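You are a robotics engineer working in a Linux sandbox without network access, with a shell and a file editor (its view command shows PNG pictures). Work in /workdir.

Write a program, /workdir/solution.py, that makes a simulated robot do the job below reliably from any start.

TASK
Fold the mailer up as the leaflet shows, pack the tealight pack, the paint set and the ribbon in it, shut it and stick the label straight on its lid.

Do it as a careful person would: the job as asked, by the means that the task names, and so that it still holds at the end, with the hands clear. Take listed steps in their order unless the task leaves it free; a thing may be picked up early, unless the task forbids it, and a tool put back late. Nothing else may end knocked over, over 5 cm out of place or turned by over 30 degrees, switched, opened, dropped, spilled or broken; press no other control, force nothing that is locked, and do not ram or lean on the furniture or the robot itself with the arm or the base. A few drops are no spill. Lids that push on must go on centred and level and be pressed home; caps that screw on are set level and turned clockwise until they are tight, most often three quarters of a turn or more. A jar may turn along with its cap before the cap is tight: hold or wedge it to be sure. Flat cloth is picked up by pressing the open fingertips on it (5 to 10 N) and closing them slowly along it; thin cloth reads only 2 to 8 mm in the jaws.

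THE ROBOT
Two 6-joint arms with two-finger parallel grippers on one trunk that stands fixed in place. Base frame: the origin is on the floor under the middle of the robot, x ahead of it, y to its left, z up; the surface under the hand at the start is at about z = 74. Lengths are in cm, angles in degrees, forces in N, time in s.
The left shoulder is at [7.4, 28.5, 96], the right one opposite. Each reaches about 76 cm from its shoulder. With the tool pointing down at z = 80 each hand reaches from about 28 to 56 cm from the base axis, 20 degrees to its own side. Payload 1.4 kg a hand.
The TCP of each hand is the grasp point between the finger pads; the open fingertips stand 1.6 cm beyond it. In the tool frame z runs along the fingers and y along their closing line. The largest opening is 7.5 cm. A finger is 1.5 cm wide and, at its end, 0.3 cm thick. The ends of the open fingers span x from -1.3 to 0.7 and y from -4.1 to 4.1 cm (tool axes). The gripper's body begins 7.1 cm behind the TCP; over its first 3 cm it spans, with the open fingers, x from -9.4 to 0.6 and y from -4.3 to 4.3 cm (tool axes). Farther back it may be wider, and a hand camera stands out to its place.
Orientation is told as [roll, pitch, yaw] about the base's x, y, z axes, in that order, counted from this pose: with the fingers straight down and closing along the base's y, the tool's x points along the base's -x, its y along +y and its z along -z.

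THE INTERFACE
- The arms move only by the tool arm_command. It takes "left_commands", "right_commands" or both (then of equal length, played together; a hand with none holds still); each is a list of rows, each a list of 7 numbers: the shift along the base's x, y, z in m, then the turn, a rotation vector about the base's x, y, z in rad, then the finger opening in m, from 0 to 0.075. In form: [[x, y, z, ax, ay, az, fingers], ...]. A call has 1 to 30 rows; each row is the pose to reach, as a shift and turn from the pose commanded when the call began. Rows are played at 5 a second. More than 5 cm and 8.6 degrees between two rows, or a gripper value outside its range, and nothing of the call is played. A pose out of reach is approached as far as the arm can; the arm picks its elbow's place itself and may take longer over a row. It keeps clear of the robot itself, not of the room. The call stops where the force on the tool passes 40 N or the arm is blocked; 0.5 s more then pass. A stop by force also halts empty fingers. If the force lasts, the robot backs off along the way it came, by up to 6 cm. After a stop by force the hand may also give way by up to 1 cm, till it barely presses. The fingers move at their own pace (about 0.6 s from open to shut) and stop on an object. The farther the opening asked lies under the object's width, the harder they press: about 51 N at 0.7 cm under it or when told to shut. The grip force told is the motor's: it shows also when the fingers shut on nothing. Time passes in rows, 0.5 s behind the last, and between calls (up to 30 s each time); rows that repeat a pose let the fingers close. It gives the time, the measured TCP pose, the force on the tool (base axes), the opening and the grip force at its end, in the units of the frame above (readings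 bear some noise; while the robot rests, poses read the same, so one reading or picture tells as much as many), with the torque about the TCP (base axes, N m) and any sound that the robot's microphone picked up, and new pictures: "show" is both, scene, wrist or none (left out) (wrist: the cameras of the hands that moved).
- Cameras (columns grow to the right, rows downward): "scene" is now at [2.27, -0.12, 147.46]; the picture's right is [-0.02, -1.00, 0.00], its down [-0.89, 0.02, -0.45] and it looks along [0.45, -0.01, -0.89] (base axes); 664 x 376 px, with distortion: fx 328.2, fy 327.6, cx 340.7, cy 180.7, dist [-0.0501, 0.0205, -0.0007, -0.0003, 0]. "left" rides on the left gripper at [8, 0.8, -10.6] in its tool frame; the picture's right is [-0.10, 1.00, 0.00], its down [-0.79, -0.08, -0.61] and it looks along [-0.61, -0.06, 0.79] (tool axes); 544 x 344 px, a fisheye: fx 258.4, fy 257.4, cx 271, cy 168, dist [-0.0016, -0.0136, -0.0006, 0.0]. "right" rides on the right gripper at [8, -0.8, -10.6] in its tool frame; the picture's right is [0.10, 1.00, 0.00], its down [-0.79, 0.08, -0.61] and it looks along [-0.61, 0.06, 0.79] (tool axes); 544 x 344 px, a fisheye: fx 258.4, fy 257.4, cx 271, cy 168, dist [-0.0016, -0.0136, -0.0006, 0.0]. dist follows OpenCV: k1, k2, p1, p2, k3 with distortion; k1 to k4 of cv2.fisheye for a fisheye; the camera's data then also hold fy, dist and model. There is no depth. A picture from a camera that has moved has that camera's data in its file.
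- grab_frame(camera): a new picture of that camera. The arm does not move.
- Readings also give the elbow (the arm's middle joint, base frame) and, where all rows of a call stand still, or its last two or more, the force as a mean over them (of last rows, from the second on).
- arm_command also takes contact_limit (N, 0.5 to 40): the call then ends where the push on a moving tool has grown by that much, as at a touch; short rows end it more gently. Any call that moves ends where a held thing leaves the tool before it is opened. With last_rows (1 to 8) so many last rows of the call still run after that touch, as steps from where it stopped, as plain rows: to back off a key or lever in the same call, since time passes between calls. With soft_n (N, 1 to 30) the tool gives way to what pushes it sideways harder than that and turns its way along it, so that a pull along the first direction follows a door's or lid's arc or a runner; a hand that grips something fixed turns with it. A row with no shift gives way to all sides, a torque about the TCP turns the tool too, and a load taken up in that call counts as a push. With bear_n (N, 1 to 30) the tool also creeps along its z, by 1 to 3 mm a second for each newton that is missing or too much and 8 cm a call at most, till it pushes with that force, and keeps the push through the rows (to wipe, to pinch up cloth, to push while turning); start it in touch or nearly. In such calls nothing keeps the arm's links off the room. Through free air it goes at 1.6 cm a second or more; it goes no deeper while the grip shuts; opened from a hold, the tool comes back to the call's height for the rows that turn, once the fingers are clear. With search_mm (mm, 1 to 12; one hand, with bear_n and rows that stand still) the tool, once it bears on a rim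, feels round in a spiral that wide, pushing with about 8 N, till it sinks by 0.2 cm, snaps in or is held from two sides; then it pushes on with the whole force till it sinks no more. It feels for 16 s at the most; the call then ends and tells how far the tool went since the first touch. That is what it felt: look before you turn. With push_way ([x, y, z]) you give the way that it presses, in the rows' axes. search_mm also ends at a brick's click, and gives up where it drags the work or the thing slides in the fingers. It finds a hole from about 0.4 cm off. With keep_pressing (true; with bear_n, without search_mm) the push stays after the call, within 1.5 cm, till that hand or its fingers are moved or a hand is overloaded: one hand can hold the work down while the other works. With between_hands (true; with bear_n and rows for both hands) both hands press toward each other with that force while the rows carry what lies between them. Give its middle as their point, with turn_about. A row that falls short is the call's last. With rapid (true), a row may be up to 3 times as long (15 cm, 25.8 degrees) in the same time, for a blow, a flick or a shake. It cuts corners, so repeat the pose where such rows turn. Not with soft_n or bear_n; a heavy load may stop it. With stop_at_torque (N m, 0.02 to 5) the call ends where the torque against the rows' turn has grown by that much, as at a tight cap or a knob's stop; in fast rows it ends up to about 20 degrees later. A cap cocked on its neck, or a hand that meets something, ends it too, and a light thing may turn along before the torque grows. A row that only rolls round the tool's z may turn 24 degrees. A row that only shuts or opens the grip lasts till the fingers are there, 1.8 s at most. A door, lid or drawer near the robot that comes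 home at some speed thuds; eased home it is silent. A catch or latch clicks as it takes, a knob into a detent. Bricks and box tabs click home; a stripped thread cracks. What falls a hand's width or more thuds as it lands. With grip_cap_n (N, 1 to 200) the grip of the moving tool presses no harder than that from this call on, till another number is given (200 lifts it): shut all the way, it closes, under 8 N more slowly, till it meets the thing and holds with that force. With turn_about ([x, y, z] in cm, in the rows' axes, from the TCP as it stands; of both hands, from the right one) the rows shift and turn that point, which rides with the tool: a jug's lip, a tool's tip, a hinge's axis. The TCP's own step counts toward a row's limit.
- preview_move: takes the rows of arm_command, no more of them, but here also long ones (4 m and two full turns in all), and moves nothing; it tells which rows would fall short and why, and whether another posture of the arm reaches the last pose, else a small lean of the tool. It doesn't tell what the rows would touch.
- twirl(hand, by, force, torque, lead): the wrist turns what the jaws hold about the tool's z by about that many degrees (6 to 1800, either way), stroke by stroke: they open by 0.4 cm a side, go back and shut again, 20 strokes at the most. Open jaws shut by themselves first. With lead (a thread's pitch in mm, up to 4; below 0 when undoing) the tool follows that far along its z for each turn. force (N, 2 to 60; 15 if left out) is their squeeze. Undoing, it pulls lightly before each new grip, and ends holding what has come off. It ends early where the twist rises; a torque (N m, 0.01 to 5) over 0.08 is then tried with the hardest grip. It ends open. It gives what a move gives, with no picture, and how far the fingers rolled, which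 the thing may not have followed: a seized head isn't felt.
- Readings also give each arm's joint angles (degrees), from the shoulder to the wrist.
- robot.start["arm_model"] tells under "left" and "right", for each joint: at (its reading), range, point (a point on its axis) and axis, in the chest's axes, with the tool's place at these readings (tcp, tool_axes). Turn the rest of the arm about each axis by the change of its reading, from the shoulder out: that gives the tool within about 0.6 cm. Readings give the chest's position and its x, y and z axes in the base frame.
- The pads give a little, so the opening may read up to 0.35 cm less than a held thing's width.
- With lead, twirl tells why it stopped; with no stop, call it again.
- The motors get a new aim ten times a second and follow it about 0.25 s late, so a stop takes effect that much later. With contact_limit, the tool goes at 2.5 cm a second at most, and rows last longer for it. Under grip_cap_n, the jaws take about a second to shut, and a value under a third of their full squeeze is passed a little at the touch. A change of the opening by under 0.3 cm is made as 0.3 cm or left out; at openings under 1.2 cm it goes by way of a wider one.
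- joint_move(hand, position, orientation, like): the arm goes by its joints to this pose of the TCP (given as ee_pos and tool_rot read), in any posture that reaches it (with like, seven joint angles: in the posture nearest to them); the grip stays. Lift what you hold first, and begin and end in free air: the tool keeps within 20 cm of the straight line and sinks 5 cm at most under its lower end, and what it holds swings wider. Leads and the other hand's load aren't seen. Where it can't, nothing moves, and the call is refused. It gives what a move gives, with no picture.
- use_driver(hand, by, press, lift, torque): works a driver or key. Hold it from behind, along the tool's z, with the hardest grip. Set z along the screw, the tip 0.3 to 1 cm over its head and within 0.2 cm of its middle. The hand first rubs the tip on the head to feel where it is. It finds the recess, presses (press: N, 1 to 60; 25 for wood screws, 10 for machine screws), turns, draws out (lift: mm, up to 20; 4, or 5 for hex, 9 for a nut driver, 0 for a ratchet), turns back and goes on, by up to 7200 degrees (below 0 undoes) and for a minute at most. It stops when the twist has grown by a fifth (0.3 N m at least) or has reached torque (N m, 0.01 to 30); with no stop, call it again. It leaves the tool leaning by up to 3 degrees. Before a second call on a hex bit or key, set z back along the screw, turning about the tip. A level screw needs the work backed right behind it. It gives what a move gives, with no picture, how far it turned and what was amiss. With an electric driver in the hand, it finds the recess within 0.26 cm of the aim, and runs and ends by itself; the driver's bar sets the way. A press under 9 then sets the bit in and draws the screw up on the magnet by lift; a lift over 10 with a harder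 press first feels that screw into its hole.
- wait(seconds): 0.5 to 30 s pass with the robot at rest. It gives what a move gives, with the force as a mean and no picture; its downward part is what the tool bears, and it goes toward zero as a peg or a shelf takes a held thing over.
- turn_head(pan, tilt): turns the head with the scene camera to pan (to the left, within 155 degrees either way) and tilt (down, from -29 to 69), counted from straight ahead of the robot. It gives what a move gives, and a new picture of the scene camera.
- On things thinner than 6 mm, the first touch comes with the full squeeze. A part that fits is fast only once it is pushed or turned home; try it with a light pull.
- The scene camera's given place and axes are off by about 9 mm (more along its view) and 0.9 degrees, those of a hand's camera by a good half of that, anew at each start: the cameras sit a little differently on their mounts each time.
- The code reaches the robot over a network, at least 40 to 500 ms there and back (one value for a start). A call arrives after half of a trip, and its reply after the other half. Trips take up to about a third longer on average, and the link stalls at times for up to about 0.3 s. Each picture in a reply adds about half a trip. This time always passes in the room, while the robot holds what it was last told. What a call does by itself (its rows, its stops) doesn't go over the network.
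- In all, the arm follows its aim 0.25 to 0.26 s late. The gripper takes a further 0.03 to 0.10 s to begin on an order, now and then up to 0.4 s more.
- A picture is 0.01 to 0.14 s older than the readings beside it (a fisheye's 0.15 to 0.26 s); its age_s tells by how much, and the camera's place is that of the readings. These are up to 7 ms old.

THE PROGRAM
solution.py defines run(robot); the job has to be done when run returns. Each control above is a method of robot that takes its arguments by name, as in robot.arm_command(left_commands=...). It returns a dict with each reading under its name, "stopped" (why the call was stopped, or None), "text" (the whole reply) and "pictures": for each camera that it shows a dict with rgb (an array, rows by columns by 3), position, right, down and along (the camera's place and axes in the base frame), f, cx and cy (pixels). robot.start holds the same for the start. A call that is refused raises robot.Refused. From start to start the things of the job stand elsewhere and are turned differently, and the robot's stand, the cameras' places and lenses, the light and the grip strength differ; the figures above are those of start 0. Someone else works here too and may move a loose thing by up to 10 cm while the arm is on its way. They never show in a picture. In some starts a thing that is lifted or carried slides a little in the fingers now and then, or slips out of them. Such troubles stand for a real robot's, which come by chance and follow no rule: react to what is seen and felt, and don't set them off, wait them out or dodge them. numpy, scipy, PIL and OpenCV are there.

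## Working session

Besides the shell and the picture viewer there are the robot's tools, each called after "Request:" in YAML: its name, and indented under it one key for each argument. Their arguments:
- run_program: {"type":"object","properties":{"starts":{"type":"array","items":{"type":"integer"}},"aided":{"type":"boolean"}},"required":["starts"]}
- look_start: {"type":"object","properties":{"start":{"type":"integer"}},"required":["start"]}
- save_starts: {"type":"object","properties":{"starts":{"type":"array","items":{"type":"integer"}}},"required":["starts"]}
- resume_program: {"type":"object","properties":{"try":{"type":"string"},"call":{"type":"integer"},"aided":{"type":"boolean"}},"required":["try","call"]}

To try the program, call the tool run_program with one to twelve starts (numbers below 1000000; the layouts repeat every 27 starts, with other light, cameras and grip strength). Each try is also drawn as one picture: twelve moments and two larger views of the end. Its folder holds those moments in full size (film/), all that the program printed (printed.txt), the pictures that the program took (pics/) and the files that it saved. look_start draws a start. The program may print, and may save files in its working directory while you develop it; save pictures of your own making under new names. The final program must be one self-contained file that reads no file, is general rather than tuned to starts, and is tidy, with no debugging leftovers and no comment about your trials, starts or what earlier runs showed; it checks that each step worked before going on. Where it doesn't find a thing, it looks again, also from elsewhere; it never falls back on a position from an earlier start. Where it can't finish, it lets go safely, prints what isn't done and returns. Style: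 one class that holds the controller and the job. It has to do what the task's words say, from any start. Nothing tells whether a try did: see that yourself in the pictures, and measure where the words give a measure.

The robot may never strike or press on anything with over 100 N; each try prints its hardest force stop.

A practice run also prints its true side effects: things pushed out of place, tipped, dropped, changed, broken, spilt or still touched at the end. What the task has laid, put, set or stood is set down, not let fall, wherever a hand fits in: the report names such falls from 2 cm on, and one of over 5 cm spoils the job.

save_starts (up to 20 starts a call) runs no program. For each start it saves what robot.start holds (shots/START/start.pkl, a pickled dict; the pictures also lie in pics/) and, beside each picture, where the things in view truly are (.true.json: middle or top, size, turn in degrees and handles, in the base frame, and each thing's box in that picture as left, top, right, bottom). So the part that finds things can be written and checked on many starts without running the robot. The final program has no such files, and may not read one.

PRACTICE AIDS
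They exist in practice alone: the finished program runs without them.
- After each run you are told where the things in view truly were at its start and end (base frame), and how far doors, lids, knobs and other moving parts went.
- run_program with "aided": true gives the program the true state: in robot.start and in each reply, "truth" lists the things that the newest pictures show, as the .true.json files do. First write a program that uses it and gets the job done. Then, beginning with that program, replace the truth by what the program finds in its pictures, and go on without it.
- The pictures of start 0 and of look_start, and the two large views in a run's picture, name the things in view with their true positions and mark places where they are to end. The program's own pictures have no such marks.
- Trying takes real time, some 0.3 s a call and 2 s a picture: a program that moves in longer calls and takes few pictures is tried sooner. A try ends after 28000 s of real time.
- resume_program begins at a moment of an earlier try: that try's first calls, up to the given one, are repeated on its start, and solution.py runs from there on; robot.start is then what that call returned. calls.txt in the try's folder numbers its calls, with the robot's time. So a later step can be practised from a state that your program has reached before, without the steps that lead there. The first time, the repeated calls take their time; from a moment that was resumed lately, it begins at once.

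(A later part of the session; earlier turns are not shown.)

```bash
cd /workdir; cat src/3_sight.py
```

```text
    # ---------------------------------------------------------------- cameras

    @staticmethod
    def project(camera, points):
        x, y, z = np.moveaxis((np.asarray(points, float) - camera.position) @ camera.axes, -1, 0)
        k = camera.dist
        if camera.fisheye:
            radius = np.hypot(x, y) + 1e-12
            angle = np.minimum(np.arctan2(radius, z), 1.6)
            t = angle * angle
            scale = angle * (1 + t * (k[0] + t * (k[1] + t * (k[2] + t * k[3])))) / radius
            a, b = x * scale, y * scale
        else:
            a, b = x / np.maximum(z, 1e-3), y / np.maximum(z, 1e-3)
            t = np.minimum(a * a + b * b, 2.5)
            scale = 1 + t * (k[0] + t * (k[1] + t * k[4]))
            a, b = (a * scale + 2 * k[2] * a * b + k[3] * (t + 2 * a * a),
                    b * scale + k[2] * (t + 2 * b * b) + 2 * k[3] * a * b)
        return np.stack([a, b], -1) * camera.focal + camera.centre

    @staticmethod
    def shifted(camera, error):
        return SimpleNamespace(**{**vars(camera), "position": camera.position + error[:3],
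                                  "axes": turn(error[3:]) @ camera.axes})

    def hand_camera(self, arm, camera, error):
        tip, rot = self.true_pose(arm, camera.q, error)
        return tip + rot @ (camera.mount[0] + error[12:15]), rot @ turn(error[15:18]) @ camera.mount[1]

    def look(self, name="scene"):
        """A new picture of that camera with the place where the camera truly is."""
        shot = self.robot.grab_frame(camera=name)["pictures"][name]
        axes = Rotation.from_matrix(np.array([shot["right"], shot["down"], shot["along"]]).T).as_matrix()
        camera = SimpleNamespace(
            rgb=shot["rgb"], position=np.array(shot["position"]), axes=axes, dist=shot["dist"],
            fisheye=shot["model"] == "fisheye", focal=np.array([shot["f"], shot["fy"]]),
            centre=np.array([shot["cx"], shot["cy"]]))
        if name == "scene":
            return self.shifted(camera, self.scene_error)
        arm = self.arms[name]
        camera.q = self.read_joints(name)
        tcp, rot = self.fk(arm, camera.q)[:2]
        camera.mount = rot.T @ (camera.position - tcp) - TIP, rot.T @ axes
        camera.position, camera.axes = self.hand_camera(arm, camera, arm.error)
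        return camera

    @staticmethod
    def sample(image, pixels):
        return map_coordinates(np.asarray(image, np.float32), [pixels[..., 1], pixels[..., 0]], order=1)

    @staticmethod
    def channels(camera):
        return np.moveaxis(cv2.GaussianBlur(camera.rgb.astype(np.float32), (0, 0), 0.7) + 4, -1, 0)

    def card_colours(self, camera):
        """Masks of the pink card and the wood, and a picture that is bright on the card."""
        red, green, blue = self.channels(camera)
        tint, lit = np.log(red * blue / green ** 2), red + green + blue > 150
        return (np.float32(lit & (tint > 0.18) & (tint < 0.9)), np.float32(lit & (tint < 0.05) & (red > 1.2 * blue)),
                red + blue - 2 * green)

    def free_mask(self, camera):
        """The pixels that show the bare table or the card."""
        red, green, blue = self.channels(camera)
        warmth = np.log(red / blue)
        return ((warmth > np.percentile(warmth[self.card_colours(camera)[1] > 0], 70) - 0.26)
                | (red * blue > 1.08 * green ** 2) & (red > 1.15 * green))

    # ---------------------------------------------------------------- seeing the mailer

    def rims(self, angles, eye):
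        """Points round each panel, on the face that is seen from eye, in the mailer's frame."""
        rims = []
        for name, rim in RIMS.items():
            points = self.folded(name, np.vstack([[*rim[0], 1], np.c_[rim, np.zeros(len(rim))]]), angles)
            normal = points[0] - points[1]
            rims.append(points[1:] + normal * np.sign((eye - points[1]) @ normal) * CARD / 2)
        return np.vstack(rims)

    @staticmethod
    def per_panel(points):
        return np.split(points, np.cumsum([len(rim) for rim in RIMS.values()])[:-1])

    def silhouette(self, pixels, shape):
        mask = np.zeros(shape[:2], np.float32)
        for polygon in self.per_panel(np.round(np.clip(pixels, -2000, 2000) * 8).astype(np.int32)):
            cv2.fillPoly(mask, [polygon], 1, shift=3)
        return mask

    def outline(self, pixels, shape):
        """Which of the rims' pixels lie on the mailer's outline, and the way out of it at each."""
        mask = self.silhouette(pixels, shape)
        across = np.vstack([np.roll(rim, -1, 0) - np.roll(rim, 1, 0) for rim in self.per_panel(pixels)])
        across = across[:, ::-1] * [1, -1] / (np.linalg.norm(across, axis=1)[:, None] + 1e-9)
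        outward = self.sample(mask, pixels - 3 * across) - self.sample(mask, pixels + 3 * across)
        index = np.nonzero((abs(outward) > 0.9) & (pixels > 5).all(1) & (pixels < np.array(shape[1::-1]) - 5).all(1))[0]
        return index, across[index] * np.sign(outward[index])[:, None]

    def fit_outline(self, camera, draw, guesses, spread):
        """Fits the numbers x for which draw(x), the rims' pixels, follow the card's edges in the picture."""
        pink, wood, bright = self.card_colours(camera)
        index, across = self.outline(draw(np.zeros(len(spread))), pink.shape)
        score = pink - wood

        def overlap(x):
            pixels = draw(x)[index]
            return sum(gap / abs(gap) * self.sample(score, pixels - gap * across).sum() for gap in (-7, -3, 3, 7))

        x = max(guesses, key=overlap)
        for span in (12, 8, 5, 3, 3):
            pixels = draw(x)
            index, across = self.outline(pixels, pink.shape)
            lines = pixels[index, None] + np.arange(-span - 3, span + 3.01, 0.25)[:, None] * across[:, None]
            profile = self.sample(bright, lines)
            drop = (profile[:, :-6] - profile[:, 6:])[:, 9:-9]
            edge, each = drop.argmax(1) + 12, np.arange(len(lines))
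            good = ((self.sample(pink, lines[each, edge - 10]) > 0.9) & (drop.max(1) > 8)
                    & (self.sample(wood, lines[each, edge + 12]) > 0.5))
            if good.sum() < 20:
                return None
            seen = lines[each, edge][good]

            def misses(more):
                return np.r_[((draw(x + more)[index[good]] - seen) * across[good]).sum(1), (x + more) / spread]

            fit = least_squares(misses, np.zeros(len(x)), loss="soft_l1", f_scale=0.5, ftol=1e-3)
            x = fit.x = x + fit.x
        fit.matched = (abs(fit.fun[:good.sum()]) < 1.2).sum()
        fit.wrong = ((self.sample(wood, pixels[index] - 4 * across) > 0.9)
                     | (self.sample(pink, pixels[index] + 4 * across) > 0.9)).sum()
        return fit

    def fit_mailer(self, camera, loose, reach):
        """Fits the mailer's place, within reach of where it was, and the angles of the loose creases."""
        eye = self.local(camera.position)
        rims = self.rims(self.angles, eye)

        def angles(x):
            return {**self.angles, **{name: self.angles.get(name, 0) + more for name, more in zip(loose, x[3:])}}

        def draw(x):
            return self.project(camera, self.at(self.rims(angles(x), eye) if x[3:].any() else rims, self.box + x[:3]))

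        shifts = np.arange(-reach, reach + 0.1, 1.0)
        fit = self.fit_outline(camera, draw, [np.r_[x, y, yaw, np.zeros(len(loose))] for x in shifts for y in shifts
                                              for yaw in np.arange(-reach, reach + 0.1, 2) * 3],
                               np.r_[5, 5, 15, [6] * len(loose)])
        if fit:
            fit.box, fit.angles = self.box + fit.x[:3], angles(fit.x)
        return fit

    def locate(self, *loose):
        """Looks where the mailer is now and how far the loose creases are bent; gives how far it had moved."""
        for reach in (2, 12):
            fit = self.fit_mailer(self.look(), loose, reach)
            if fit and fit.matched > max(20, 2 * fit.wrong):
                self.box, self.angles = fit.box, fit.angles
                return np.linalg.norm(fit.x[:3] / [1, 1, 4])
        raise RuntimeError("the mailer doesn't look as it should")

    def plan_view(self, camera, image, height, size=0.5):
        """The image as seen from above on a level at this height over the table, and each cell's x and y."""
        x, y = np.meshgrid(np.arange(-10, 110, size), np.arange(-75, 75, size), indexing="ij")
        return self.sample(image, self.project(camera, np.stack([x, y, np.full_like(x, TABLE + height)], -1))), x, y

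    def find_blank(self, camera):
        plan, x, y = self.plan_view(camera, self.card_colours(camera)[0], CARD)
        best = 0.75, None
        for yaw in range(-180, 180, 3):
            shape = self.silhouette((FLAT @ turn([0, 0, yaw])[:2, :2].T * 2 + 64)[:, ::-1], (129, 129))
            _, score, _, (column, row) = cv2.minMaxLoc(cv2.matchTemplate(plan, shape, cv2.TM_CCOEFF_NORMED))
            if score > best[0]:
                best = score, np.array([x[row + 64, 0], y[0, column + 64], yaw])
        return best[1]

    # ---------------------------------------------------------------- seeing the other things

    def thing_mask(self, camera, name):
        """The pixels in that thing's colour; of the tealight pack, only the orange sides stand out."""
        red, green, blue = self.channels(camera)
        if name == "tealight pack":
            return np.uint8((blue < 0.55 * green) & (red > 1.15 * green) & (red < 1.9 * green))
        light = np.median(green[self.card_colours(camera)[1] > 0])
        mask = np.uint8({"paint set": (green > 1.1 * red) & (green > 1.04 * blue) & (green > 25),
                         "ribbon": (red > 1.75 * green) & (red > 50),
                         "label": (blue > 0.8 * red) & (green > 0.87 * red) & (green > 0.85 * light)}[name])
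        mask = cv2.morphologyEx(mask, cv2.MORPH_CLOSE, np.ones((3, 3)))
        return cv2.drawContours(mask, cv2.findContours(mask, cv2.RETR_EXTERNAL, cv2.CHAIN_APPROX_NONE)[0], -1, 1, -1)

    @staticmethod
    def corners(name, margin=0.0):
        """That thing's lower and upper ring of corners about its middle."""
        ring = np.array([[1, 1], [-1, 1], [-1, -1], [1, -1]])
        if name == "ribbon":
            ring = np.array([[cos(angle), sin(angle)] for angle in range(0, 360, 15)])
        return np.array([np.c_[ring, np.full(len(ring), z)] for z in (-1, 1)]) * (np.array(SIZES[name]) / 2 + margin)

    def fit_thing(self, camera, name, mask, centre, rot, ways, guesses=()):
        """Shifts and turns a thing by amounts of the given ways till it covers the mask; a full match scores 1."""
        axes = facing((centre - camera.position) / np.linalg.norm(centre - camera.position), rot @ [0.6, 0.7, 0.1])
        depth, cells = (centre - camera.position) @ axes[:, 2], np.moveaxis(np.mgrid[-100:100, -100:100], 0, -1) / 10
        seen = self.sample(mask, self.project(camera, centre + cells[..., ::-1] @ axes[:, :2].T))
        rings = np.array([self.corners(name), self.corners(name, 0.7)])

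        def pose(amounts):
            return centre + amounts @ ways[:, :3], turn(amounts @ ways[:, 3:]) @ rot

        def mismatch(amounts):
            middle, spin = pose(amounts)
            points = (rings @ spin.T + middle - camera.position) @ axes
            thing, around = np.int32((points[..., :2] / points[..., 2:] * depth * 10 + 100) * 16)
            drawn = np.zeros(seen.shape, np.float32)
            cv2.fillConvexPoly(drawn, cv2.convexHull(np.vstack(around)), -1, shift=4)
            cv2.fillConvexPoly(drawn, cv2.convexHull(np.vstack(thing)), 1, shift=4)
            if name == "tealight pack":
                cv2.fillConvexPoly(drawn, thing[1], -1, shift=4)
            return 1e-3 * amounts @ amounts - (drawn * seen).sum() / max((drawn > 0).sum(), 1)

        amounts = min([np.zeros(len(ways)), *guesses], key=mismatch)
        for size in (1, 0.4):
            simplex = amounts + np.vstack([np.zeros(len(ways)), np.eye(len(ways)) * size])
            fit = minimize(mismatch, amounts, method="Nelder-Mead", options=dict(initial_simplex=simplex, xatol=0.03))
            amounts = fit.x
        return SimpleNamespace(centre=pose(amounts)[0], rot=pose(amounts)[1], score=-fit.fun)

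    def find_thing(self, camera, name, level):
        """The best match for a thing that lies flat about this high over the table, or None."""
        mask, height = self.thing_mask(camera, name), level + SIZES[name][2] / 2
        plan, x, y = self.plan_view(camera, mask, height)
        _, _, blobs, middles = cv2.connectedComponentsWithStats(np.uint8(plan > 0.3))
        ways = np.diag([1.5, 1.5, 0.4 if name == "label" and camera.fisheye else 0, 0, 0, 40])[[0, 1, 2, 5]]
        steps, yaws = np.arange(-2, 2.1, 0.5), [0] if name == "ribbon" else np.arange(-90, 90, 18) / 40
        guesses, fits = [np.array([a, b, 0, yaw]) for a in steps for b in steps for yaw in yaws], []
        for area, (column, row) in zip(blobs[1:, 4] / 4, middles[1:]):
            centre = np.array([x[0, 0] + row / 2, y[0, 0] + column / 2, TABLE + height])
            if 2 < area < 90 and 15 < centre[0] < 80:
                fits.append(self.fit_thing(camera, name, mask, centre, np.eye(3), ways, guesses))
        found = max(fits, key=lambda fit: fit.score, default=None)
        if not found or found.score < (0.7 if name == "label" else 0.45):
            return None
        around = self.project(camera, self.corners(name, 1)[0] @ found.rot.T + found.centre + UP)
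        if level == BOARD and self.sample(self.free_mask(camera), around).mean() > 0.7:
            return self.find_thing(camera, name, 0)
        found.yaw = (atan(found.rot[1, 0], found.rot[0, 0]) + 90) % 180 - 90
        return found

    def radial(self, hand, point, **more):
        """The waypoint at this point with the tool leaning toward that hand's shoulder as little as reach allows."""
        away = point - self.arms[hand].points[0]
        goals = [waypoint(point, rpy(0, -back, atan(away[1], away[0])), **more) for back in range(15, 61, 5)]
        return next((goal for goal in goals if self.margin(hand, goal) > 1), None)

    def seek(self, hand, name, level, neighbours=()):
        """Finds a thing with a hand's camera: where the scene camera sees it or its neighbours, else all round."""
        scene = self.look()
        hints = [found.centre[:2] for found in (self.find_thing(scene, each, level) for each in (name, *neighbours))
                 if found and not self.in_tray(found.centre)]
        for spot in hints + [np.array([x, y * SIDE[hand]]) for x, y in ((45, 26), (62, 28), (60, 48), (40, 48))]:
            away = spot - self.arms[hand].points[0, :2]
            goal = self.radial(hand, np.r_[spot - 3 * away / np.linalg.norm(away), TABLE + level + 10], grip=7.5,
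                               free=True)
            if goal:
                self.move(step=3.5, rest=2, **{hand: goal})
                found = self.find_thing(self.look(hand), name, level)
                if found and not self.in_tray(found.centre):
                    return found
        raise RuntimeError(f"the {name} was not found")

    def in_tray(self, point):
        return (abs(self.local(point)[:2]) < [6.5, 10]).all()

    def choose_place(self, needs, best):
        """The place for the mailer nearest to the best one for the arms where the points in needs are clear."""
        self.park(*HANDS)
        camera = self.look()
        free, x, y = self.plan_view(camera, self.free_mask(camera), 0)
        free = cv2.morphologyEx(np.uint8(free > 0.5), cv2.MORPH_CLOSE, np.ones((3, 3)))
        room = (cv2.distanceTransform(free, cv2.DIST_L2, 5) - cv2.distanceTransform(1 - free, cv2.DIST_L2, 5)) / 2

        def cost(place):
            clear = self.sample(room, (needs + place - [x[0, 0], y[0, 0]])[:, ::-1] * 2).min()
            return 8 * max(0, 2 - clear) + np.linalg.norm((place - best) * [2, 1])

        return np.r_[min(np.mgrid[36:43.1:0.5, -12:14.1:0.5].reshape(2, -1).T, key=cost), 0]

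    # ---------------------------------------------------------------- calibration

    def camera_from_blank(self, camera):
        """Where the camera is if the flat blank lies at self.box, with the weight of that estimate, or None."""
        rims, shifts = self.at(self.rims({}, 100 * UP), self.box), np.arange(-4.2, 4.3, 0.6)
        fit = self.fit_outline(camera, lambda error: self.project(self.shifted(camera, error), rims),
                               [np.array([x, y, 0, 0, 0, yaw]) for x in shifts for y in shifts for yaw in (-4, 0, 4)],
                               np.full(6, 20))
        if not fit or fit.matched < max(55, 3 * fit.wrong):
            return None
        spread = 2.0 * np.linalg.inv(fit.jac.T @ fit.jac) + np.diag([0.06] * 3 + [0.15] * 3) ** 2
        return self.shifted(camera, fit.x), np.linalg.cholesky(np.linalg.inv(spread)).T

    def find_fingertips(self, cameras):
        """Pixels of the open fingers' tips, which stand dark in every picture of a hand's camera."""
        image = cv2.GaussianBlur(np.median([c.rgb.max(2) for c in cameras], 0).astype(np.float32), (0, 0), 0.6)
        mounted = SimpleNamespace(**{**vars(cameras[0]), "position": cameras[0].mount[0] + TIP,
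                                     "axes": cameras[0].mount[1]})
        found = []
        for left, top in self.project(mounted, TIP_CORNERS).astype(int) - 28:
            window = image[top:top + 70, left:left + 56]
            labels = cv2.connectedComponents((window < np.percentile(window, 12) + 45).astype(np.uint8))[1]
            rows, columns = np.nonzero(labels == np.bincount(labels[-1])[1:].argmax() + 1)
            point = np.array([columns[rows <= rows.min() + 1].mean(), rows.min()])
            line = point + np.arange(-4, 4.01, 0.1)[:, None] * [0, 1]
            profile = self.sample(window, line)
            point = line[np.argmax(profile < (profile[:10].mean() + profile[-10:].mean()) / 2)]
            line = point + [0, 1.5] + np.arange(-5, 5.01, 0.25)[:, None] * [1, 0]
            profile = self.sample(window, line)
            weight = np.clip(min(profile[0], profile[-1]) - profile - 10, 1e-6, None)
            found.append([left + weight @ line[:, 0] / weight.sum(), top + point[1]])
        return mounted, np.array(found)

    def survey_poses(self, hand, count=8):
        """Well-reached poses, as unlike as may be, from which that hand's camera sees the blank."""
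        arm, side, random = self.arms[hand], SIDE[hand], np.random.default_rng(0)
        poses, joints = [], []
        for sample in random.uniform([-30, -35, 0, -9, -10, 6], [30, 10, 100, 10, 14, 15], (3000, 6)):
            roll, pitch, yaw, u, v, height = sample
            tip, rot = self.at([u, side * v, height], self.box), rpy(roll, pitch, -side * yaw)
            sight, eye, wrist = rot @ [-0.35, 0, 0.94], tip + rot @ [8, 0, -12.2], tip + rot @ [-4.4, 0, -18]
            target = self.local(eye + sight * (TABLE - eye[2]) / sight[2])
            q, margin = self.ik(arm, tip, rot)
            if (len(poses) < 60 and np.linalg.norm(target - [3, 0, 0]) < 14 and min(eye[0], wrist[0]) > 23
                    and eye[2] > TABLE + 14 and margin > 2):
                poses.append(waypoint(tip, rot, 7.5, free=True))
                joints.append(q / [10, 15, 20, 20, 20, 30])
        chosen, joints = [0], np.array(joints)
        while len(chosen) < count:
            chosen.append(np.linalg.norm(joints[:, None] - joints[chosen], axis=2).min(1).argmax())
        return [poses[index] for index in sorted(chosen, key=lambda index: joints[index, 0])]

    def calibrate(self, scene, views):
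        """Fits both arms, the cameras' mounts and the blank's place to pictures of the blank."""
        fixes = {hand: list(filter(None, map(self.camera_from_blank, views[hand]))) for hand in HANDS}
        scene_fix = self.camera_from_blank(scene)
        if scene_fix is None or min(map(len, fixes.values())) < 4:
            return False
        tips = {hand: self.find_fingertips(views[hand]) for hand in HANDS}
        spread = np.r_[0.6, 0.8, 0.8, 2, 2, 2.5, [0.5] * 3, [0.7] * 3, [0.35] * 3, [0.4] * 3, [0.1] * 3]

        def moved(camera, change):
            spin, centre = turn([0, 0, change[2]]), np.r_[self.box[:2], 0]
            return spin @ (camera.position - centre) + centre + [*change[:2], 0], spin @ camera.axes, spin

        def gap(position, axes, camera, change):
            seen, seen_axes, spin = moved(camera, change)
            return np.r_[spin.T @ (position - seen), spin.T @ np.degrees(cv2.Rodrigues(axes @ seen_axes.T)[0].ravel())]

        def misses(x):
            out = [gap(scene.position, scene.axes, scene_fix[0], x[42:]) / ([0.8] * 3 + [0.9] * 3)]
            for hand, error in zip(HANDS, (x[:21], x[21:42])):
                out += [weight @ gap(*self.hand_camera(self.arms[hand], seen, error), seen, x[42:])
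                        for seen, weight in fixes[hand]]
                mounted, pixels = tips[hand]
                out += [(self.project(self.shifted(mounted, error[12:18]), TIP_CORNERS) - pixels).ravel() / 0.5,
                        error / spread]
            return np.concatenate(out)

        fit = least_squares(misses, np.zeros(45), loss="soft_l1", f_scale=2.0, ftol=1e-4)
        self.arms["left"].error, self.arms["right"].error = fit.x[:21], fit.x[21:42]
        position, axes, _ = moved(scene_fix[0], fit.x[42:])
        self.scene_error = np.r_[position - scene.position, turn_of(axes @ scene.axes.T)]
        self.box = self.box + fit.x[42:]
        return True

    def survey(self):
        """Finds the blank and calibrates the robot on it; begins again if the blank moves meanwhile."""
        self.park(*HANDS)
        for pan, tilt in ((0, 60), (0, 60), (0, 55), (15, 60), (-15, 60)):
            self.reply = self.robot.turn_head(pan=pan, tilt=tilt)
            scene, views = self.look(), {hand: [] for hand in HANDS}
            self.box = self.find_blank(scene)
            if self.box is None:
                continue
            for hand in HANDS:
                for goal in self.survey_poses(hand):
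                    self.move(step=3.5, rest=2, **{hand: goal})
                    views[hand].append(self.look(hand))
                self.park(hand)
            first, last = self.fit_mailer(scene, (), 2), self.fit_mailer(self.look(), (), 2)
            if first and last and abs(first.box - last.box).max() < 0.4 and self.calibrate(scene, views):
                return
        raise RuntimeError("the flat mailer was not found")
```

```bash
cd /workdir; cat src/5_pack.py src/6_lid.py src/7_label.py; cat geo2.py; cat lg.sh; cat sn.py; cat ed.py
```

```text
    # ---------------------------------------------------------------- packing

    def grasp(self, name, found):
        """The most upright waypoint within reach that takes the thing across its width, and its lean, or None."""
        away = found.centre - self.arms["right"].points[0]
        ahead, options = atan(away[1], away[0]), []
        for yaw in [ahead] if name == "ribbon" else [found.yaw, found.yaw + 180]:
            for back in range(26, 47, 4):
                for side in (0, -8, 8):
                    goal = waypoint(found.centre + turn([0, 0, yaw]) @ [-0.4, 0, 0.5 - SIZES[name][2] / 2],
                                    turn([0, 0, yaw]) @ turn([side, 0, 0]) @ rpy(0, -back, 0), min(SIZES[name][1] + 2.4, 7.5))
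                    if self.margin("right", goal, beside(goal, 5 * UP)) > 0.7:
                        options.append((back / 2 + abs(side) - cos(yaw - ahead), goal, back))
        return min(options, key=lambda option: option[0])[1:] if options else None

    def pull_nearer(self, name, found):
        """Hooks the fingertips behind the nearer end of a thing that lies too far off and draws it round."""
        away = (found.centre - self.arms["right"].points[0]) * [1, 1, 0]
        away, (length, width, _) = away / np.linalg.norm(away), SIZES[name]
        end = 0 if name == "ribbon" else -0.3 * length * found.rot[:, 0] * np.sign(found.rot[:, 0] @ away)
        over = self.radial("right", found.centre + end + (width / 2 + 2.5) * away + 3.5 * UP)
        if not over:
            raise RuntimeError(f"the {name} is out of reach")
        self.move(right=[{**over, "free": True}, beside(over, -3.8 * UP, step=1),
                         beside(over, -3.8 * UP - 6 * away, step=1), beside(over, 2 * UP - 6 * away)])

    def pick(self, name):
        """Finds and takes a thing; gives how it lies in the tool and the tool's lean, or None if that failed."""
        found = self.seek("right", name, BOARD, [other for other in PLACES if other != name])
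        for _ in range(4):
            plan = self.grasp(name, found)
            if not plan:
                return self.pull_nearer(name, found)
            self.move(step=3.5, rest=2, right=beside(plan[0], 5 * UP, free=True))
            self.settle("right")
            last, found = found, self.find_thing(self.look("right"), name, BOARD)
            if not found or self.in_tray(found.centre):
                return None
            if np.linalg.norm(found.centre - last.centre) < 1.5:
                break
        goal, back = self.grasp(name, found) or plan
        self.move(right=[beside(goal, 3 * UP), {**goal, "step": 1.5}])
        self.move(right=dict(grip=0), rest=5, grip_cap_n=12)
        self.move(right=beside(goal, 5 * UP, grip=0), rest=2)
        if not self.holds(name):
            return None
        centre = goal["rot"].T @ (found.centre - goal["tip"]) * [1, 0, 1]
        return SimpleNamespace(centre=centre, rot=rpy(0, -back, 0).T, back=back)

    def holds(self, name):
        return abs(self.width("right") - SIZES[name][1]) < 0.6

    def follow_slide(self, name, held):
        """Looks how the thing lies in the fingers now."""
        camera = self.look("right")
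        tip, rot = self.true_pose(self.arms["right"], camera.q)
        ways = np.array([[*0.6 * rot[:, 0], 0, 0, 0], [*0.6 * rot[:, 2], 0, 0, 0], [0, 0, 0, *6 * rot[:, 1]]])
        guesses = np.mgrid[-3:4, -3:4, -3:4].reshape(3, -1).T * [1, 1, 1.5]
        fit = self.fit_thing(camera, name, self.thing_mask(camera, name), tip + rot @ held.centre, rot @ held.rot, ways,
                             guesses)
        if fit.score > 0.5:
            held.centre, held.rot = rot.T @ (fit.centre - tip), rot.T @ fit.rot

    def filling(self):
        """The area of what lies in the mailer, as far as the scene camera sees it."""
        camera, (u, v) = self.look(), np.mgrid[-2:5:0.25, -8:8:0.25]
        pixels = self.project(camera, self.at(np.stack([u, v, np.full_like(u, 2.2)], -1), self.box))
        return (1 - self.sample(self.card_colours(camera)[0], pixels)).sum() / 16

    def put(self, name, held):
        """Carries the thing in over the side wall and sets it down on the base."""
        v, tilt = PLACES[name]
        rot, gate = lean("right", 0, tilt, min(held.back, 34)), waypoint([-1, -23, 10], lean("right", 0, 0, 26))
        self.move(step=3, right=beside(self.aim("right"), 3 * UP - 2 * self.aim("right")["rot"][:, 2], free=True))
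        self.approach("right", {**gate, "free": True}, "lid")
        self.work("right", [waypoint([-1.5, 0.6 * v, 9.5], rot), waypoint([0, 0.7 * v, 8.5], rot)], rest=2)
        self.settle("right")
        if self.holds(name):
            self.follow_slide(name, held)
            corners = (np.vstack(self.corners(name)) @ held.rot.T + held.centre) @ rot.T
            down = waypoint([-corners[:, 0].mean(), v - corners[:, 1].mean(), CARD - corners[:, 2].min()], rot)
            self.work("right", [beside(down, [0, -0.3 * v, 7.5]), beside(down, [0, -0.08 * v, 2], step=1.5),
                                {**down, "step": 1, "push": -UP}], rest=2)
            wide = SIZES[name][1] + 0.6
            self.work("right", {**down, "grip": wide}, rest=3, grip_cap_n=200)
            self.work("right", [backed(down, 3, grip=wide), waypoint([-2.5, 0.6 * v, 10.5], rot, wide)])
        self.work("right", {**gate, "grip": 7.5}, step=3.5, grip_cap_n=200)

    def pack(self, name):
        self.locate("lid")
        before = self.filling()
        for _ in range(5):
            held = self.pick(name)
            if held:
                self.put(name, held)
            else:
                self.move(right=dict(grip=7.5), grip_cap_n=200)
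            self.park("right")
            self.locate("lid")
            if self.filling() > before + 7:
                return
        raise RuntimeError(f"the {name} didn't get into the mailer")

    # ---------------------------------------------------------------- shutting the lid

    def lid_grip(self, angle, press=0, **more):
        """The right fingers have the upright lid's edge between them."""
        return waypoint(self.folded("lid", [16.5, -7.1, 0], {"back": 90, "lid": angle}), sideways("right", 60, angle),
                        push=-press * UP, **more)

    def fold_wing(self, hand):
        """Swings a wing round into the jaws and squeezes it flat on the lid, so that it stays at a right angle."""
        side, wing = SIDE[hand], hand + "_wing"

        def push(angle, grip, force=0, radius=3.9):
            rot = turn([0, 0, side * np.interp(angle, [45, 150], [15, 0])]) @ sideways(hand, 62 - 4 * side, 5)
            return self.poke(wing, 17.3, side * (8.62 + radius), {"back": 90, "lid": 5, wing: angle}, rot,
                             np.interp(angle, [0, 90, 150, 180], [0.9, 0.6, 0.4, 0.15]), force, grip, side)

        self.work(hand, [beside(push(-40, 2), [0, 6 * side, 0], free=True), push(-40, 2)])
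        for angle, grip in ((25, 3), (50, 5), (75, 6.5), (100, 6.3), (125, 4.8)):
            self.drive(hand, push(angle, grip, 3 + angle / 125))
        self.work(hand, push(180, 0, 0, 2.4), rest=3)
        self.work(hand, [push(125, 4.4), push(100, 6), push(60, 6.5), beside(push(60, 6.5), [0, 3 * side, 0])])
        self.angles[wing] = 92

    def tuck_grip(self, lid, tuck, back, radius, grip=None, out=50, push=(0, 0, 0)):
        """One left finger lies on the tuck flap; without a given opening, the other lies on the lid's outside."""
        angles, rot = {"back": 90, "lid": lid, "tuck": tuck}, sideways("left", out, back)
        if grip is None:
            normal = np.array([cos(lid), 0, sin(lid)])
            span = self.folded("lid", [15, 0, 0], angles) - self.folded("tuck", [22.95 + radius, 0, -0.3], angles)
            grip = (0.2 + span @ normal) / (rot[:, 1] @ normal)
        return {**self.poke("tuck", 22.95 + radius, 0, angles, rot, 0.3, 0, grip, 1), "push": np.array(push, float)}

    def fold_tuck(self):
        """Bends the tuck flap over while the right hand holds the lid."""
        behind = self.tuck_grip(6, -35, 0, 4.2, 4)
        self.work("left", [beside(behind, [0, 13, 0]), behind])
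        for tuck, back, radius, grip, push in ((20, 25, 3.4, 4, (-4.5, 0, 0)), (45, 35, 3.8, 4, (-4.5, 0, -3)),
                                               (70, 20, 3.9, 5, (-2.5, 0, -5)), (88, 5, 3.7, 5.6, (-1, 0, -4.5))):
            self.drive("left", self.with_lid(self.tuck_grip(6, tuck, back, radius, grip, push=push)),
                       right=dict(push=[-push[0] / 2, 0, -6]))
        self.work("left", [self.with_lid(self.tuck_grip(6, tuck, back, 3.7, push=-press * UP))
                           for tuck, back, press in ((110, -5, 5), (125, -8, 4))], rest=3)
        loose = self.tuck_grip(6, 55, 0, 3.8, 5.5)
        self.work("left", [self.tuck_grip(6, 115, -5, 3.8), self.tuck_grip(6, 90, 0, 3.8, 5.5), loose,
                           beside(loose, [0, 12, 0])])
        self.angles["tuck"] = 68

    def with_lid(self, goal):
        """The waypoint moved as far as the lid has pushed the right hand aside."""
        return {**goal, "tip": goal["tip"] + (self.local(self.where("right"))
                                              - self.local(self.aim("right")["tip"])) * [1, 1, 0]}

    def fold_lid_flaps(self):
        self.locate("lid")
        self.approach("right", beside(self.lid_grip(0, grip=7), [0, -11, 0], free=True), "lid")
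        self.work("right", [self.lid_grip(0, grip=7), self.lid_grip(3, grip=5), self.lid_grip(5)], rest=3)
        self.work("right", self.lid_grip(5, 6))
        self.fold_wing("left")
        self.fold_tuck()
        self.hold_front(station=2)
        self.work("right", self.lid_grip(5, grip=5), rest=2)
        self.work("right", beside(self.lid_grip(5, grip=5), [0, -9, 0]))
        self.fold_wing("right")
        self.release_front(station=2)
        self.stand_by(*HANDS)

    def shut_lid(self):
        """Keeps the tuck flap bent under while the lid swings down behind the front wall, then presses it home."""
        def swing(lid, tuck):
            back, out = lid - np.interp(lid, [6, 45], [16, 30]), np.interp(lid, [6, 45], [50, 35])
            push = -np.interp(lid, [20, 74], [1.8, 0.3]), 0, -2.4
            return self.tuck_grip(lid, tuck, back, 3.3, out=out, push=push)

        def press(lid, back, grip, force):
            return self.poke("lid", 19.93, 0, {"back": 90, "lid": lid}, sideways("left", 35, back), 0.2, force, grip, -1)

        over = self.tuck_grip(6, 50, 0, 3.8, 6.5)
        self.approach("left", beside(over, [0, 13, 0], free=True), "lid")
        self.work("left", [over, self.tuck_grip(6, 85, -5, 3.4, push=-UP), self.tuck_grip(6, 112, -8, 3.4, push=-UP)],
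                  rest=2)
        for lid, tuck in ((25, 114), (45, 120), (55, 125), (64, 125), (73, 125)):
            self.drive("left", swing(lid, tuck), 0.4)
        self.work("left", [{**press(*keys), "rows": 4} for keys in (
            (76, 35, 5, 3), (80, 15, 7.5, 4), (87, 5, 7.5, 6), (90, 5, 7.5, 8))], rest=4)
        self.work("left", [press(90, 5, 7.5, 0), backed(press(90, 5, 7.5, 0), 12)])
        self.stand_by("left")
        self.angles.update(lid=90, tuck=90)
        self.locate("lid")

    # ---------------------------------------------------------------- the label

    def peel_label(self):
        """Pinches the corner that stands out of the feeder and peels the label off; tells whether it came."""
        found, corner = self.seek("left", "label", FEEDER), np.array([-2.4, 3.1, 0])

        def go(path, **more):
            self.move(frame=lambda hand: np.r_[found.centre[:2], found.yaw], **more,
                      left=[{**goal, "tip": goal["tip"] + (found.centre[2] - TABLE) * UP} for goal in path])

        def peel(angle, force):
            return waypoint([-1.1 - 1.3 * cos(angle), corner[1], 1.3 * sin(angle)], label_grip(angle), step=0.7,
                            push=force * np.array([-cos(angle), 0, sin(angle)]))

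        near = waypoint(corner + [-6, 2, 5], label_grip(30), 2.4)
        for _ in range(3):
            go([{**near, "free": True}], step=3.5, rest=2)
            last, found = found, self.find_thing(self.look("left"), "label", FEEDER)
            if not found:
                return False
            if np.linalg.norm(found.centre - last.centre) < 1.5:
                break
        frame = [*found.centre[:2], found.yaw]
        pinches = [waypoint(corner, label_grip(dip), 2.4) for dip in range(12, 31, 3)]
        pinch = next((goal for goal in pinches if self.margin("left", self.placed(beside(goal, [-3, 0, FEEDER]), frame)) > 0.5),
                     pinches[-1])
        go([beside(pinch, [-3, 0, 0])], rest=2)
        self.settle("left")
        for back in (0, 0.4, 0.8):
            go([beside(pinch, [-back, 0, 0], step=0.7)], rest=2)
            self.settle("left")
            self.move(left=dict(grip=0), rest=4, grip_cap_n=200)
            if self.width("left") < 0.2:
                break
            self.move(left=dict(grip=2.4), rest=3)
        else:
            go([beside(pinch, [-3, 0, 0]), near])
            return False
        go([peel(30, 1), peel(45, 2)])
        for force in (3, 5, 7, 9):
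            go([peel(65, force)], rest=3)
            if self.where("left")[2] > found.centre[2] + 2.1:
                break
        go([waypoint(corner + [1, 0, 8], label_grip(65), step=0.7), waypoint(corner + [-3, -12, 10], label_grip(45))])
        left = self.find_thing(self.look(), "label", FEEDER)
        return not left or np.linalg.norm(left.centre - found.centre) > 3

    def dabs(self, spots):
        """Waypoints of the right fingertips that press on these spots of the lid, one by one."""
        path = []
        for u, v in spots:
            down = waypoint([u, v, LID_TOP], lean("right", 0, 22, 10), push=-6 * UP)
            path += [beside(down, 0.9 * UP), down, down, beside(down, 0.9 * UP)]
        return path

    def stick_label(self):
        """Lays the label down from its far edge on, holds it there to let go of its corner and presses all of it on."""
        def lay(angle, height=0, **more):
            return waypoint([3.3 - 5.7 * cos(angle), 3.1, LID_TOP + 5.7 * sin(angle) + height], label_grip(30), **more)

        if not any(self.peel_label() for _ in range(4)):
            raise RuntimeError("the label didn't come off the feeder")
        watch = waypoint([0, -11, LID_TOP + 7], lean("right", 0, 22, 10), free=True)
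        self.locate()
        self.approach("left", beside(lay(30, 7), [-2, 6, 0], free=True))
        self.work(left=lay(30, 2, step=1.5), right=watch, rest=3)
        self.settle("left")
        self.arms["left"].held_box = self.frame_for_label(lay(30, 2))
        self.work("left", [lay(30, 1.5, step=1), *(lay(angle, step=0.5) for angle in (30, 20, 11))], rest=2)
        path = self.dabs([(2.2, -3.2), (2.2, -1.1), (2.2, 1.1), (2.2, 3.2), (0, -3.2), (0, -1.1), (1.2, 0.8)])
        self.work("right", beside(path[0], UP))
        self.settle("right")
        self.work("right", path[:-1] + [dict(push=-10 * UP)], rest=2)
        loose = beside(lay(11), [0.3, 0, 0.5], grip=1.6)
        self.work("left", loose, rest=3)
        self.work("left", [*(beside(loose, [-far, 0.4 * far, 0.1 * far], step=0.7) for far in (1.5, 3, 4.5)),
                           beside(loose, [-4, 4, 8], rot=label_grip(55))])
        self.arms["left"].held_box = None
        self.work("right", path[-1:] + self.dabs([(u, v) for u in (2.2, 0, -2.2) for v in (-3.4, -1.1, 1.1, 3.4)]))
        self.work("right", watch)
        self.stand_by(*HANDS)
        self.locate("lid")
        found = self.find_thing(self.look(), "label", LID_TOP)
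        if not found or (abs(self.local(found.centre)[:2]) > [2.2, 4]).any() or abs(found.yaw - self.box[2]) > 10:
            raise RuntimeError("the label isn't straight on the lid")

    def frame_for_label(self, hover):
        """The mailer's frame, shifted and turned against what the label has slid in the left fingers."""
        camera, spin = self.look("right"), turn([0, 0, self.box[2]])
        rot, tip = spin @ turn([0, 36, 0]), self.where("left")
        centre = tip + rot @ [2.4, -3.1, 0]
        ways = np.array([[*0.6 * rot[:, 0], 0, 0, 0], [*0.6 * rot[:, 1], 0, 0, 0], [0, 0, 0, *6 * rot[:, 2]],
                         [*0.2 * rot[:, 2], *-5 * rot[:, 1]]])
        fit = self.fit_thing(camera, "label", self.thing_mask(camera, "label"), centre, rot, ways,
                             np.mgrid[-3:4, -3:4, -4:5, 0:1].reshape(4, -1).T * [1, 1, 1.2, 1])
        if fit.score < 0.6:
            raise RuntimeError("the label isn't in the fingers")
        shift, yaw = (fit.centre - centre) @ rot, turn_of(rot.T @ fit.rot)[2]
        return np.r_[self.at(-shift, self.box)[:2], self.box[2] - yaw]

"""clearances in the mailer frame for the new job"""
from dry2 import *
from scipy.spatial import ConvexHull
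src=open('geo.py').read(); exec(src[src.index('FZ='):src.index('def local(')].replace('PANELS[name][3]','PANELS[name][2]'))
def pts(hand,g):
    c,lab=cloud(hand,g.get('grip',0)); return c@g['rot'].T+g['tip'],lab
def clear(hand,g,A,lim=.8,roll=None):
    p,lab=pts(hand,g); s=''
    if p[:,2].min()<lim: s+=f" table:{lab[p[:,2].argmin()]}={p[:,2].min():.1f}"
    if roll: p=(p-[0,roll[1],0])@turn([-np.sign(roll[1])*roll[0],0,0])+[0,roll[1],0]
    for n in PANELS:
        d=pdist(n,A,p)
        for l in sorted(set(lab[d<lim])): s+=f" {n}:{l}={d[lab==l].min():.1f}"
    return s
J=Dry([40,0,0])
def marg(hand,g,boxes=((40,-3,0),(38,-3,0),(40,7,0),(38,7,0))):
    return ' '.join('%.1f'%J.margin(hand,J.placed(g,b)) for b in boxes)
#!/bin/sh
# lg.sh RUNDIR [from-call] : log from a call on
awk -v n=${2:-40} '/^\[/{c=substr($1,2)+0} c>=n{print}' runs/$1*/log.txt | cut -c1-${3:-190}
"""sn.py 'run glob' 'snap glob' scale cols: montage of snaps"""
import sys,glob,pickle,numpy as np
from mont import mont
def load(run,pat): return [(f,pickle.load(open(f,'rb'))) for f in sorted(glob.glob(f'runs/{run}*/snap_{pat}.pkl'))]
if __name__=='__main__':
    S=load(sys.argv[1],sys.argv[2]); sc=float(sys.argv[3])
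    mont([np.ascontiguousarray(d['camera'].rgb[::-1,::-1]) if d['camera'].fisheye else d['camera'].rgb for f,d in S],'view/'+(sys.argv[5] if len(sys.argv)>5 else 'a')+'.png',int(sys.argv[4]),sc,[f[5:-4].replace('/snap','') for f,d in S])
import glob
def rep(old,new,count=1):
    hits=[p for p in sorted(glob.glob('/workdir/src/*.py')) if old in open(p).read()]
    assert len(hits)==1 and open(hits[0]).read().count(old)==count, (len(hits),old[:70])
    s=open(hits[0]).read(); open(hits[0],'w').write(s.replace(old,new))
def method(name,new):
    import re
    for p in sorted(glob.glob('/workdir/src/*.py')):
        s=open(p).read(); m=re.search(r'(    @staticmethod\n)?    def %s\(.*?\n(?=\n    (def |@|# ---)|\n*\Z)'%name,s,re.S)
        if m: open(p,'w').write(s[:m.start()]+(new.strip('\n')+'\n' if new else '')+s[m.end()+(0 if new else 1):]); return
    raise KeyError(name)
```

```bash
cd /workdir; ls runs | tail -50 | tr '\n' ' '; ./lg.sh 076 120 220; ./lg.sh 075 100 200 | tail -50
```

```text
033_start5 034_start5 035_start5 036_start5 037_start5 038_start5 039_start5 040_start5 041_start5 042_start5 043_start5 044_start5 045_start5 046_start5 047_start5 048_start5 049_start5 050_start5 051_start5 052_start5 053_start5 054_start5 055_start5 056_start5 057_start5 058_start5 059_start5 060_start5 061_start5 062_start5 063_start5 064_start5 065_start5 066_start5 067_start5 068_start5 069_start5 070_start5 071_start27 071_start29 071_start35 071_start40 071_start41 071_start49 072_start0 072_start5 073_start5 074_start5 075_start5 076_start5 [129] roll_side:1005  F=83 lo=3 lt=9 li=4 | d[0.7,0.7,2] tilt16 L[-5.5,7.1,5.7]F[0,-1,3]g0.2 R[-3.3,-25.4,7.6]F[-1,0,0]g0.0 
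[130] roll_side:1006   | d[0.7,0.7,2] tilt16 R[-1.1,-20.2,3.6]F[0,0,1]g0.0 
[131] roll_side:1007  ri=7 rt=8 F=91 lo=1 ro=17 lt=1 | d[0.8,0.2,2] L[-5.3,6.0,3.0]F[0,0,12]g0.2 
    fit 2 moved [0.76 0.16 2.37] err [-0.02 -0.03  0.33] {} 187 2
[133] roll_side:1011  rt=83 ri=39 ro=88 rw=61 B=82 | d[0.1,0.2,1] R[-0.1,-7.7,4.3]F[-1,-2,2]g4.6 
[134] roll_side:1014  ri=74 rbe=89 | d[0.1,0.2,1] R[-0.1,-8.8,2.0]F[-1,1,2]g3.8 
[135] roll_side:1016  ri=86 rfe=90 rt=81 | d[0.1,0.2,1] R[-0.1,-8.9,2.1]F[-2,0,4]g1.9 
[136] roll_side:1017  ri=96 rt=76 | d[0.1,0.2,1] R[-0.4,-9.1,0.2]F[0,1,15]g1.9 
[137] roll_side:1018  ro=90 ri=110 rt=70 | d[0.1,0.2,1] R[-0.1,-9.3,0.6]F[1,1,-1]g0.8 
[138] roll_side:1021  ri=105 rw=66 | d[0.1,0.2,1] R[-0.2,-9.2,2.3]F[1,2,-1]g1.8 
[139] roll_side:1016  ri=111 rw=72 | d[0.1,0.2,1] R[-0.2,-9.3,2.2]F[-2,0,5]g0.8 
[140] roll_side:1017   | d[0.1,0.2,1] R[-0.8,-9.7,1.3]F[-4,0,32]g0.8 
[141] roll_side:1018   | d[0.1,0.2,1] R[-0.2,-9.4,2.1]F[-6,-2,12]g0.8 
[142] roll_side:1021  ri=109 rw=63 | d[0.1,0.2,1] R[-0.5,-9.6,1.9]F[-1,0,-1]g1.8 
[143] roll_side:1016   | d[0.1,0.2,1] R[-0.6,-9.4,1.7]F[0,0,4]g0.8 
[144] roll_side:1017   | d[0.1,0.2,1] R[-1.4,-9.8,0.7]F[-3,0,32]g0.8 
[145] roll_side:1018   | d[0.1,0.2,1] R[-0.6,-9.4,1.6]F[-5,-1,9]g0.8 
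[146] roll_side:1021  rw=58 | d[0.1,0.2,1] R[-0.4,-9.5,2.1]F[-1,0,-2]g1.8 
FAILED ['run:1442', '<lambda>:1364', 'roll_side:1023'] RuntimeError("the right wall's tabs didn't click home")
[104] fold_back:921  F=81 | d[-0.2,0.2,-1] L[-6.3,6.1,3.3]F[1,-1,-2]g0.2 
[106] fold_back:924  lo=2 lt=13 li=8 | d[0.4,1.3,1] tilt23 L[-5.8,7.9,6.8]F[-1,0,4]g0.2 R[18.2,-16.9,8.6]F[2,0,0]g0.0 
[107] fold_back:925   | d[0.4,1.3,1] tilt23 R[21.1,-5.9,5.1]F[-2,-1,2]g0.0 
[108] fold_back:926  rw=27 F=92 L=7 lt=1 B=12 li=1 | d[0.6,1.1,2] tilt8 L[-5.9,6.7,3.0]F[-1,4,13]g0.2 R[21.1,-6.0,4.6]F[-2,-2,-1]g0.0 
[109] fold_back:928  rw=18 L=-3 B=98 | d[0.2,0.8,1] L[-5.8,6.7,3.0]F[0,3,12]g0.2 R[5.6,-6.6,9.9]F[7,-2,0]g0.0 
[110] fold_back:929  rbe=-4 F=56 B=139 L=-1 lo=0 | d[-0.4,0.6,-0] L[-8.1,6.5,2.5]F[-7,7,20]g0.2 R[1.2,-5.1,4.2]F[3,-1,7]g0.0 
[111] fold_back:932  rbe=-14 B=144 L=-7 | d[-0.4,0.6,-0] R[0.8,-5.2,3.7]F[7,-1,12]g0.0 
[112] fold_back:932  rbe=-23 B=147 L=-11 | d[-0.4,0.6,-0] R[0.5,-5.2,3.3]F[4,-1,16]g0.0 
[113] fold_back:932  rbe=-31 B=150 L=-15 | d[-0.4,0.6,-0] R[0.2,-5.3,2.8]F[4,-2,24]g0.0 
[114] fold_back:932  rbe=-44 rw=8 B=153 L=-21 | d[-0.4,0.6,-0] R[-0.1,-5.3,2.1]F[4,-2,26]g0.0 
[115] fold_back:936  rbe=-77 rfe=95 B=162 L=-38 | d[-0.4,0.6,-0] R[-0.3,-5.3,1.5]F[5,-1,24]g0.0 
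[116] fold_back:937  F=91 rw=13 rbe=-40 B=94 lbe=-40 | d[-0.3,0.5,0] R[10.3,-15.6,12.4]F[-2,1,0]g0.0 L[-6.0,6.5,3.1]F[-2,2,11]g0.2 
    fit 2 moved [-0.34  0.39  0.27] err [-0.03 -0.08 -0.1 ] {'back': 110, 'lid': -42, 'left_back_ear': -33, 'right_back_ear': -43} 233 0
== rbe call 117 t=271 cpu=1 [40.17 -1.53  2.24] rfe=95 lbe=-40 B=94 L=-38 F=91 rbe=-40 rw=13
[118] fold_back_ear:971   | d[0.0,0.1,0] R[5.6,-23.0,10.4]F[1,0,-1]g0.0 
    fit 2 moved [-0.   -0.01 -0.01] err [-0.03 -0.09 -0.11] {'back': 110} 234 0
[120] fold_back_ear:972  rbe=78 rfe=93 | d[-0.1,0.1,0] R[1.9,-10.6,2.4]F[1,-2,0]g0.0 
[122] fold_back_ear:973  rbe=39 | d[-0.1,0.1,0] R[5.8,-13.6,3.4]F[-1,0,1]g0.0 
[123] fold_back_ear:974  rbe=166 B=81 L=-16 | d[-0.1,0.1,0] R[5.1,-5.5,3.7]F[-1,-2,0]g0.0 
[124] fold_back_ear:975  rbe=91 | d[-0.1,0.1,0] R[-0.4,-15.9,10.0]F[2,0,0]g0.0 
[126] fold_back_ear:978  rw=16 L=-3 B=92 | d[-0.3,-0.1,-2] R[5.7,-6.2,9.7]F[5,0,0]g0.0 
[127] fold_back_ear:980   | d[-0.3,-0.0,-2] R[10.4,-15.6,12.5]F[-1,0,0]g0.0 
    fit 2 moved [-0.25 -0.1  -1.35] err [ 0.02 -0.1   0.26] {'back': 111} 212 0
== rside call 128 t=305 cpu=2 [39.92 -1.64  0.88] rfe=93 lbe=-40 B=92 L=-3 F=92 rbe=91 rw=16
[129] roll_side:1005  F=83 lo=3 lt=9 li=4 | d[0.7,0.8,2] tilt16 L[-5.4,7.1,5.7]F[0,0,3]g0.2 R[-3.1,-25.3,7.7]F[0,1,0]g0.0 
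[130] roll_side:1006   | d[0.7,0.8,2] tilt16 R[-0.7,-20.2,3.7]F[0,-1,0]g0.0 
[131] roll_side:1007  ri=7 rt=8 F=91 lo=1 ro=17 lt=1 | d[0.7,0.2,2] L[-5.4,6.0,3.0]F[-2,0,13]g0.2 
[132] roll_side:1009  rt=83 ri=41 ro=89 rw=61 | d[0.9,0.4,3] R[-0.3,-7.7,4.2]F[0,0,2]g4.6 
[133] roll_side:1012  rfe=91 ri=80 rbe=89 B=83 | d[0.9,0.4,3] R[-0.3,-9.0,0.8]F[1,0,1]g3.8 
[134] roll_side:1013  ri=111 rt=69 | d[0.8,0.4,3] R[-0.4,-9.3,0.8]F[0,0,2]g0.8 
[135] roll_side:1014  ri=100 | d[0.8,0.4,3] R[-0.4,-9.2,0.8]F[-1,0,1]g3.0 
[136] roll_side:1016  ri=61 rt=47 ro=54 | d[0.8,0.3,3] R[0.0,-9.3,7.5]F[-1,-1,0]g0.0 
[137] roll_side:1017  ro=50 rbe=85 | d[0.8,0.3,3] R[0.1,-9.4,7.7]F[0,0,0]g0.0 
== change call 137 t=331 cpu=2 [39.92 -1.64  0.88] ri=61 rt=47 rfe=90 li=4 ro=50 lbe=-40 B=83 L=-3 F=91 rbe=85 rw=61
[138] release_front:888  F=68 | d[1.7,0.3,-1] L[-4.9,5.6,3.2]F[1,-1,1]g3.0 
[139] release_front:889  F=62 L=-16 | d[1.8,0.3,-1] L[-4.7,5.5,13.1]F[0,-1,-1]g3.0 
[140] change_hands:1042  li=1 ri=59 | d[1.8,0.3,-1] L[-2.5,27.9,17.3]F[1,0,1]g0.0 R[-3.2,-27.9,17.0]F[0,0,-1]g0.0 
[141] choose_place:662   | d[1.8,0.3,-1] L[-9.1,43.7,21.9]F[-2,-1,-1]g7.5 R[-10.7,-40.2,21.7]F[-1,0,0]g7.5 
[143] carry_tray:1023   | d[1.8,0.3,-1] R[-0.1,-9.4,8.8]F[0,-1,0]g3.0 
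    fit 2 moved [ 1.76  0.41 -1.23] err [-0.02  0.12  0.17] {'back': 97} 117 37
[145] carry_tray:1023   | d[0.0,-0.1,0] R[-0.1,-9.5,8.7]F[-2,-1,0]g3.0 
    fit 2 moved [ 0.03 -0.    0.14] err [ 0.01  0.12 -0.26] {'back': 97} 111 39
[147] carry_tray:1024  ri=63 ro=6 rfe=74 rw=50 B=81 | d[3.1,4.2,-11] R[-0.2,-10.1,1.8]F[1,0,1]g3.0 
[148] carry_tray:1025  ri=48 rt=41 ro=3 rw=48 | d[0.4,5.8,-1] R[-0.3,-10.5,1.6]F[-1,-1,2]g0.2 
[149] let_go_of_tray:1036  ro=12 | d[0.4,5.9,-1] R[-0.4,-10.4,1.6]F[0,-2,1]g3.0 
[150] let_go_of_tray:1037  rw=50 ro=17 | d[0.7,5.9,0] R[0.3,-9.9,9.9]F[2,1,-1]g3.0 
[151] carry_tray:1023   | d[0.7,5.9,0] R[0.2,-9.8,9.2]F[0,0,1]g3.0 
    fit 2 moved [ 0.73 -0.37  1.95] err [ 0.04 -6.25  1.68] {'back': 94} 58 83
    fit 12 moved [ 0.59  5.99 -0.19] err [-0.1   0.11 -0.46] {'back': 94} 141 102
FAILED ['run:1432', 'change_hands:1043', 'carry_tray:1023', 'approach:814', 'locate:547'] RuntimeError("the mailer doesn't look as it should")
```

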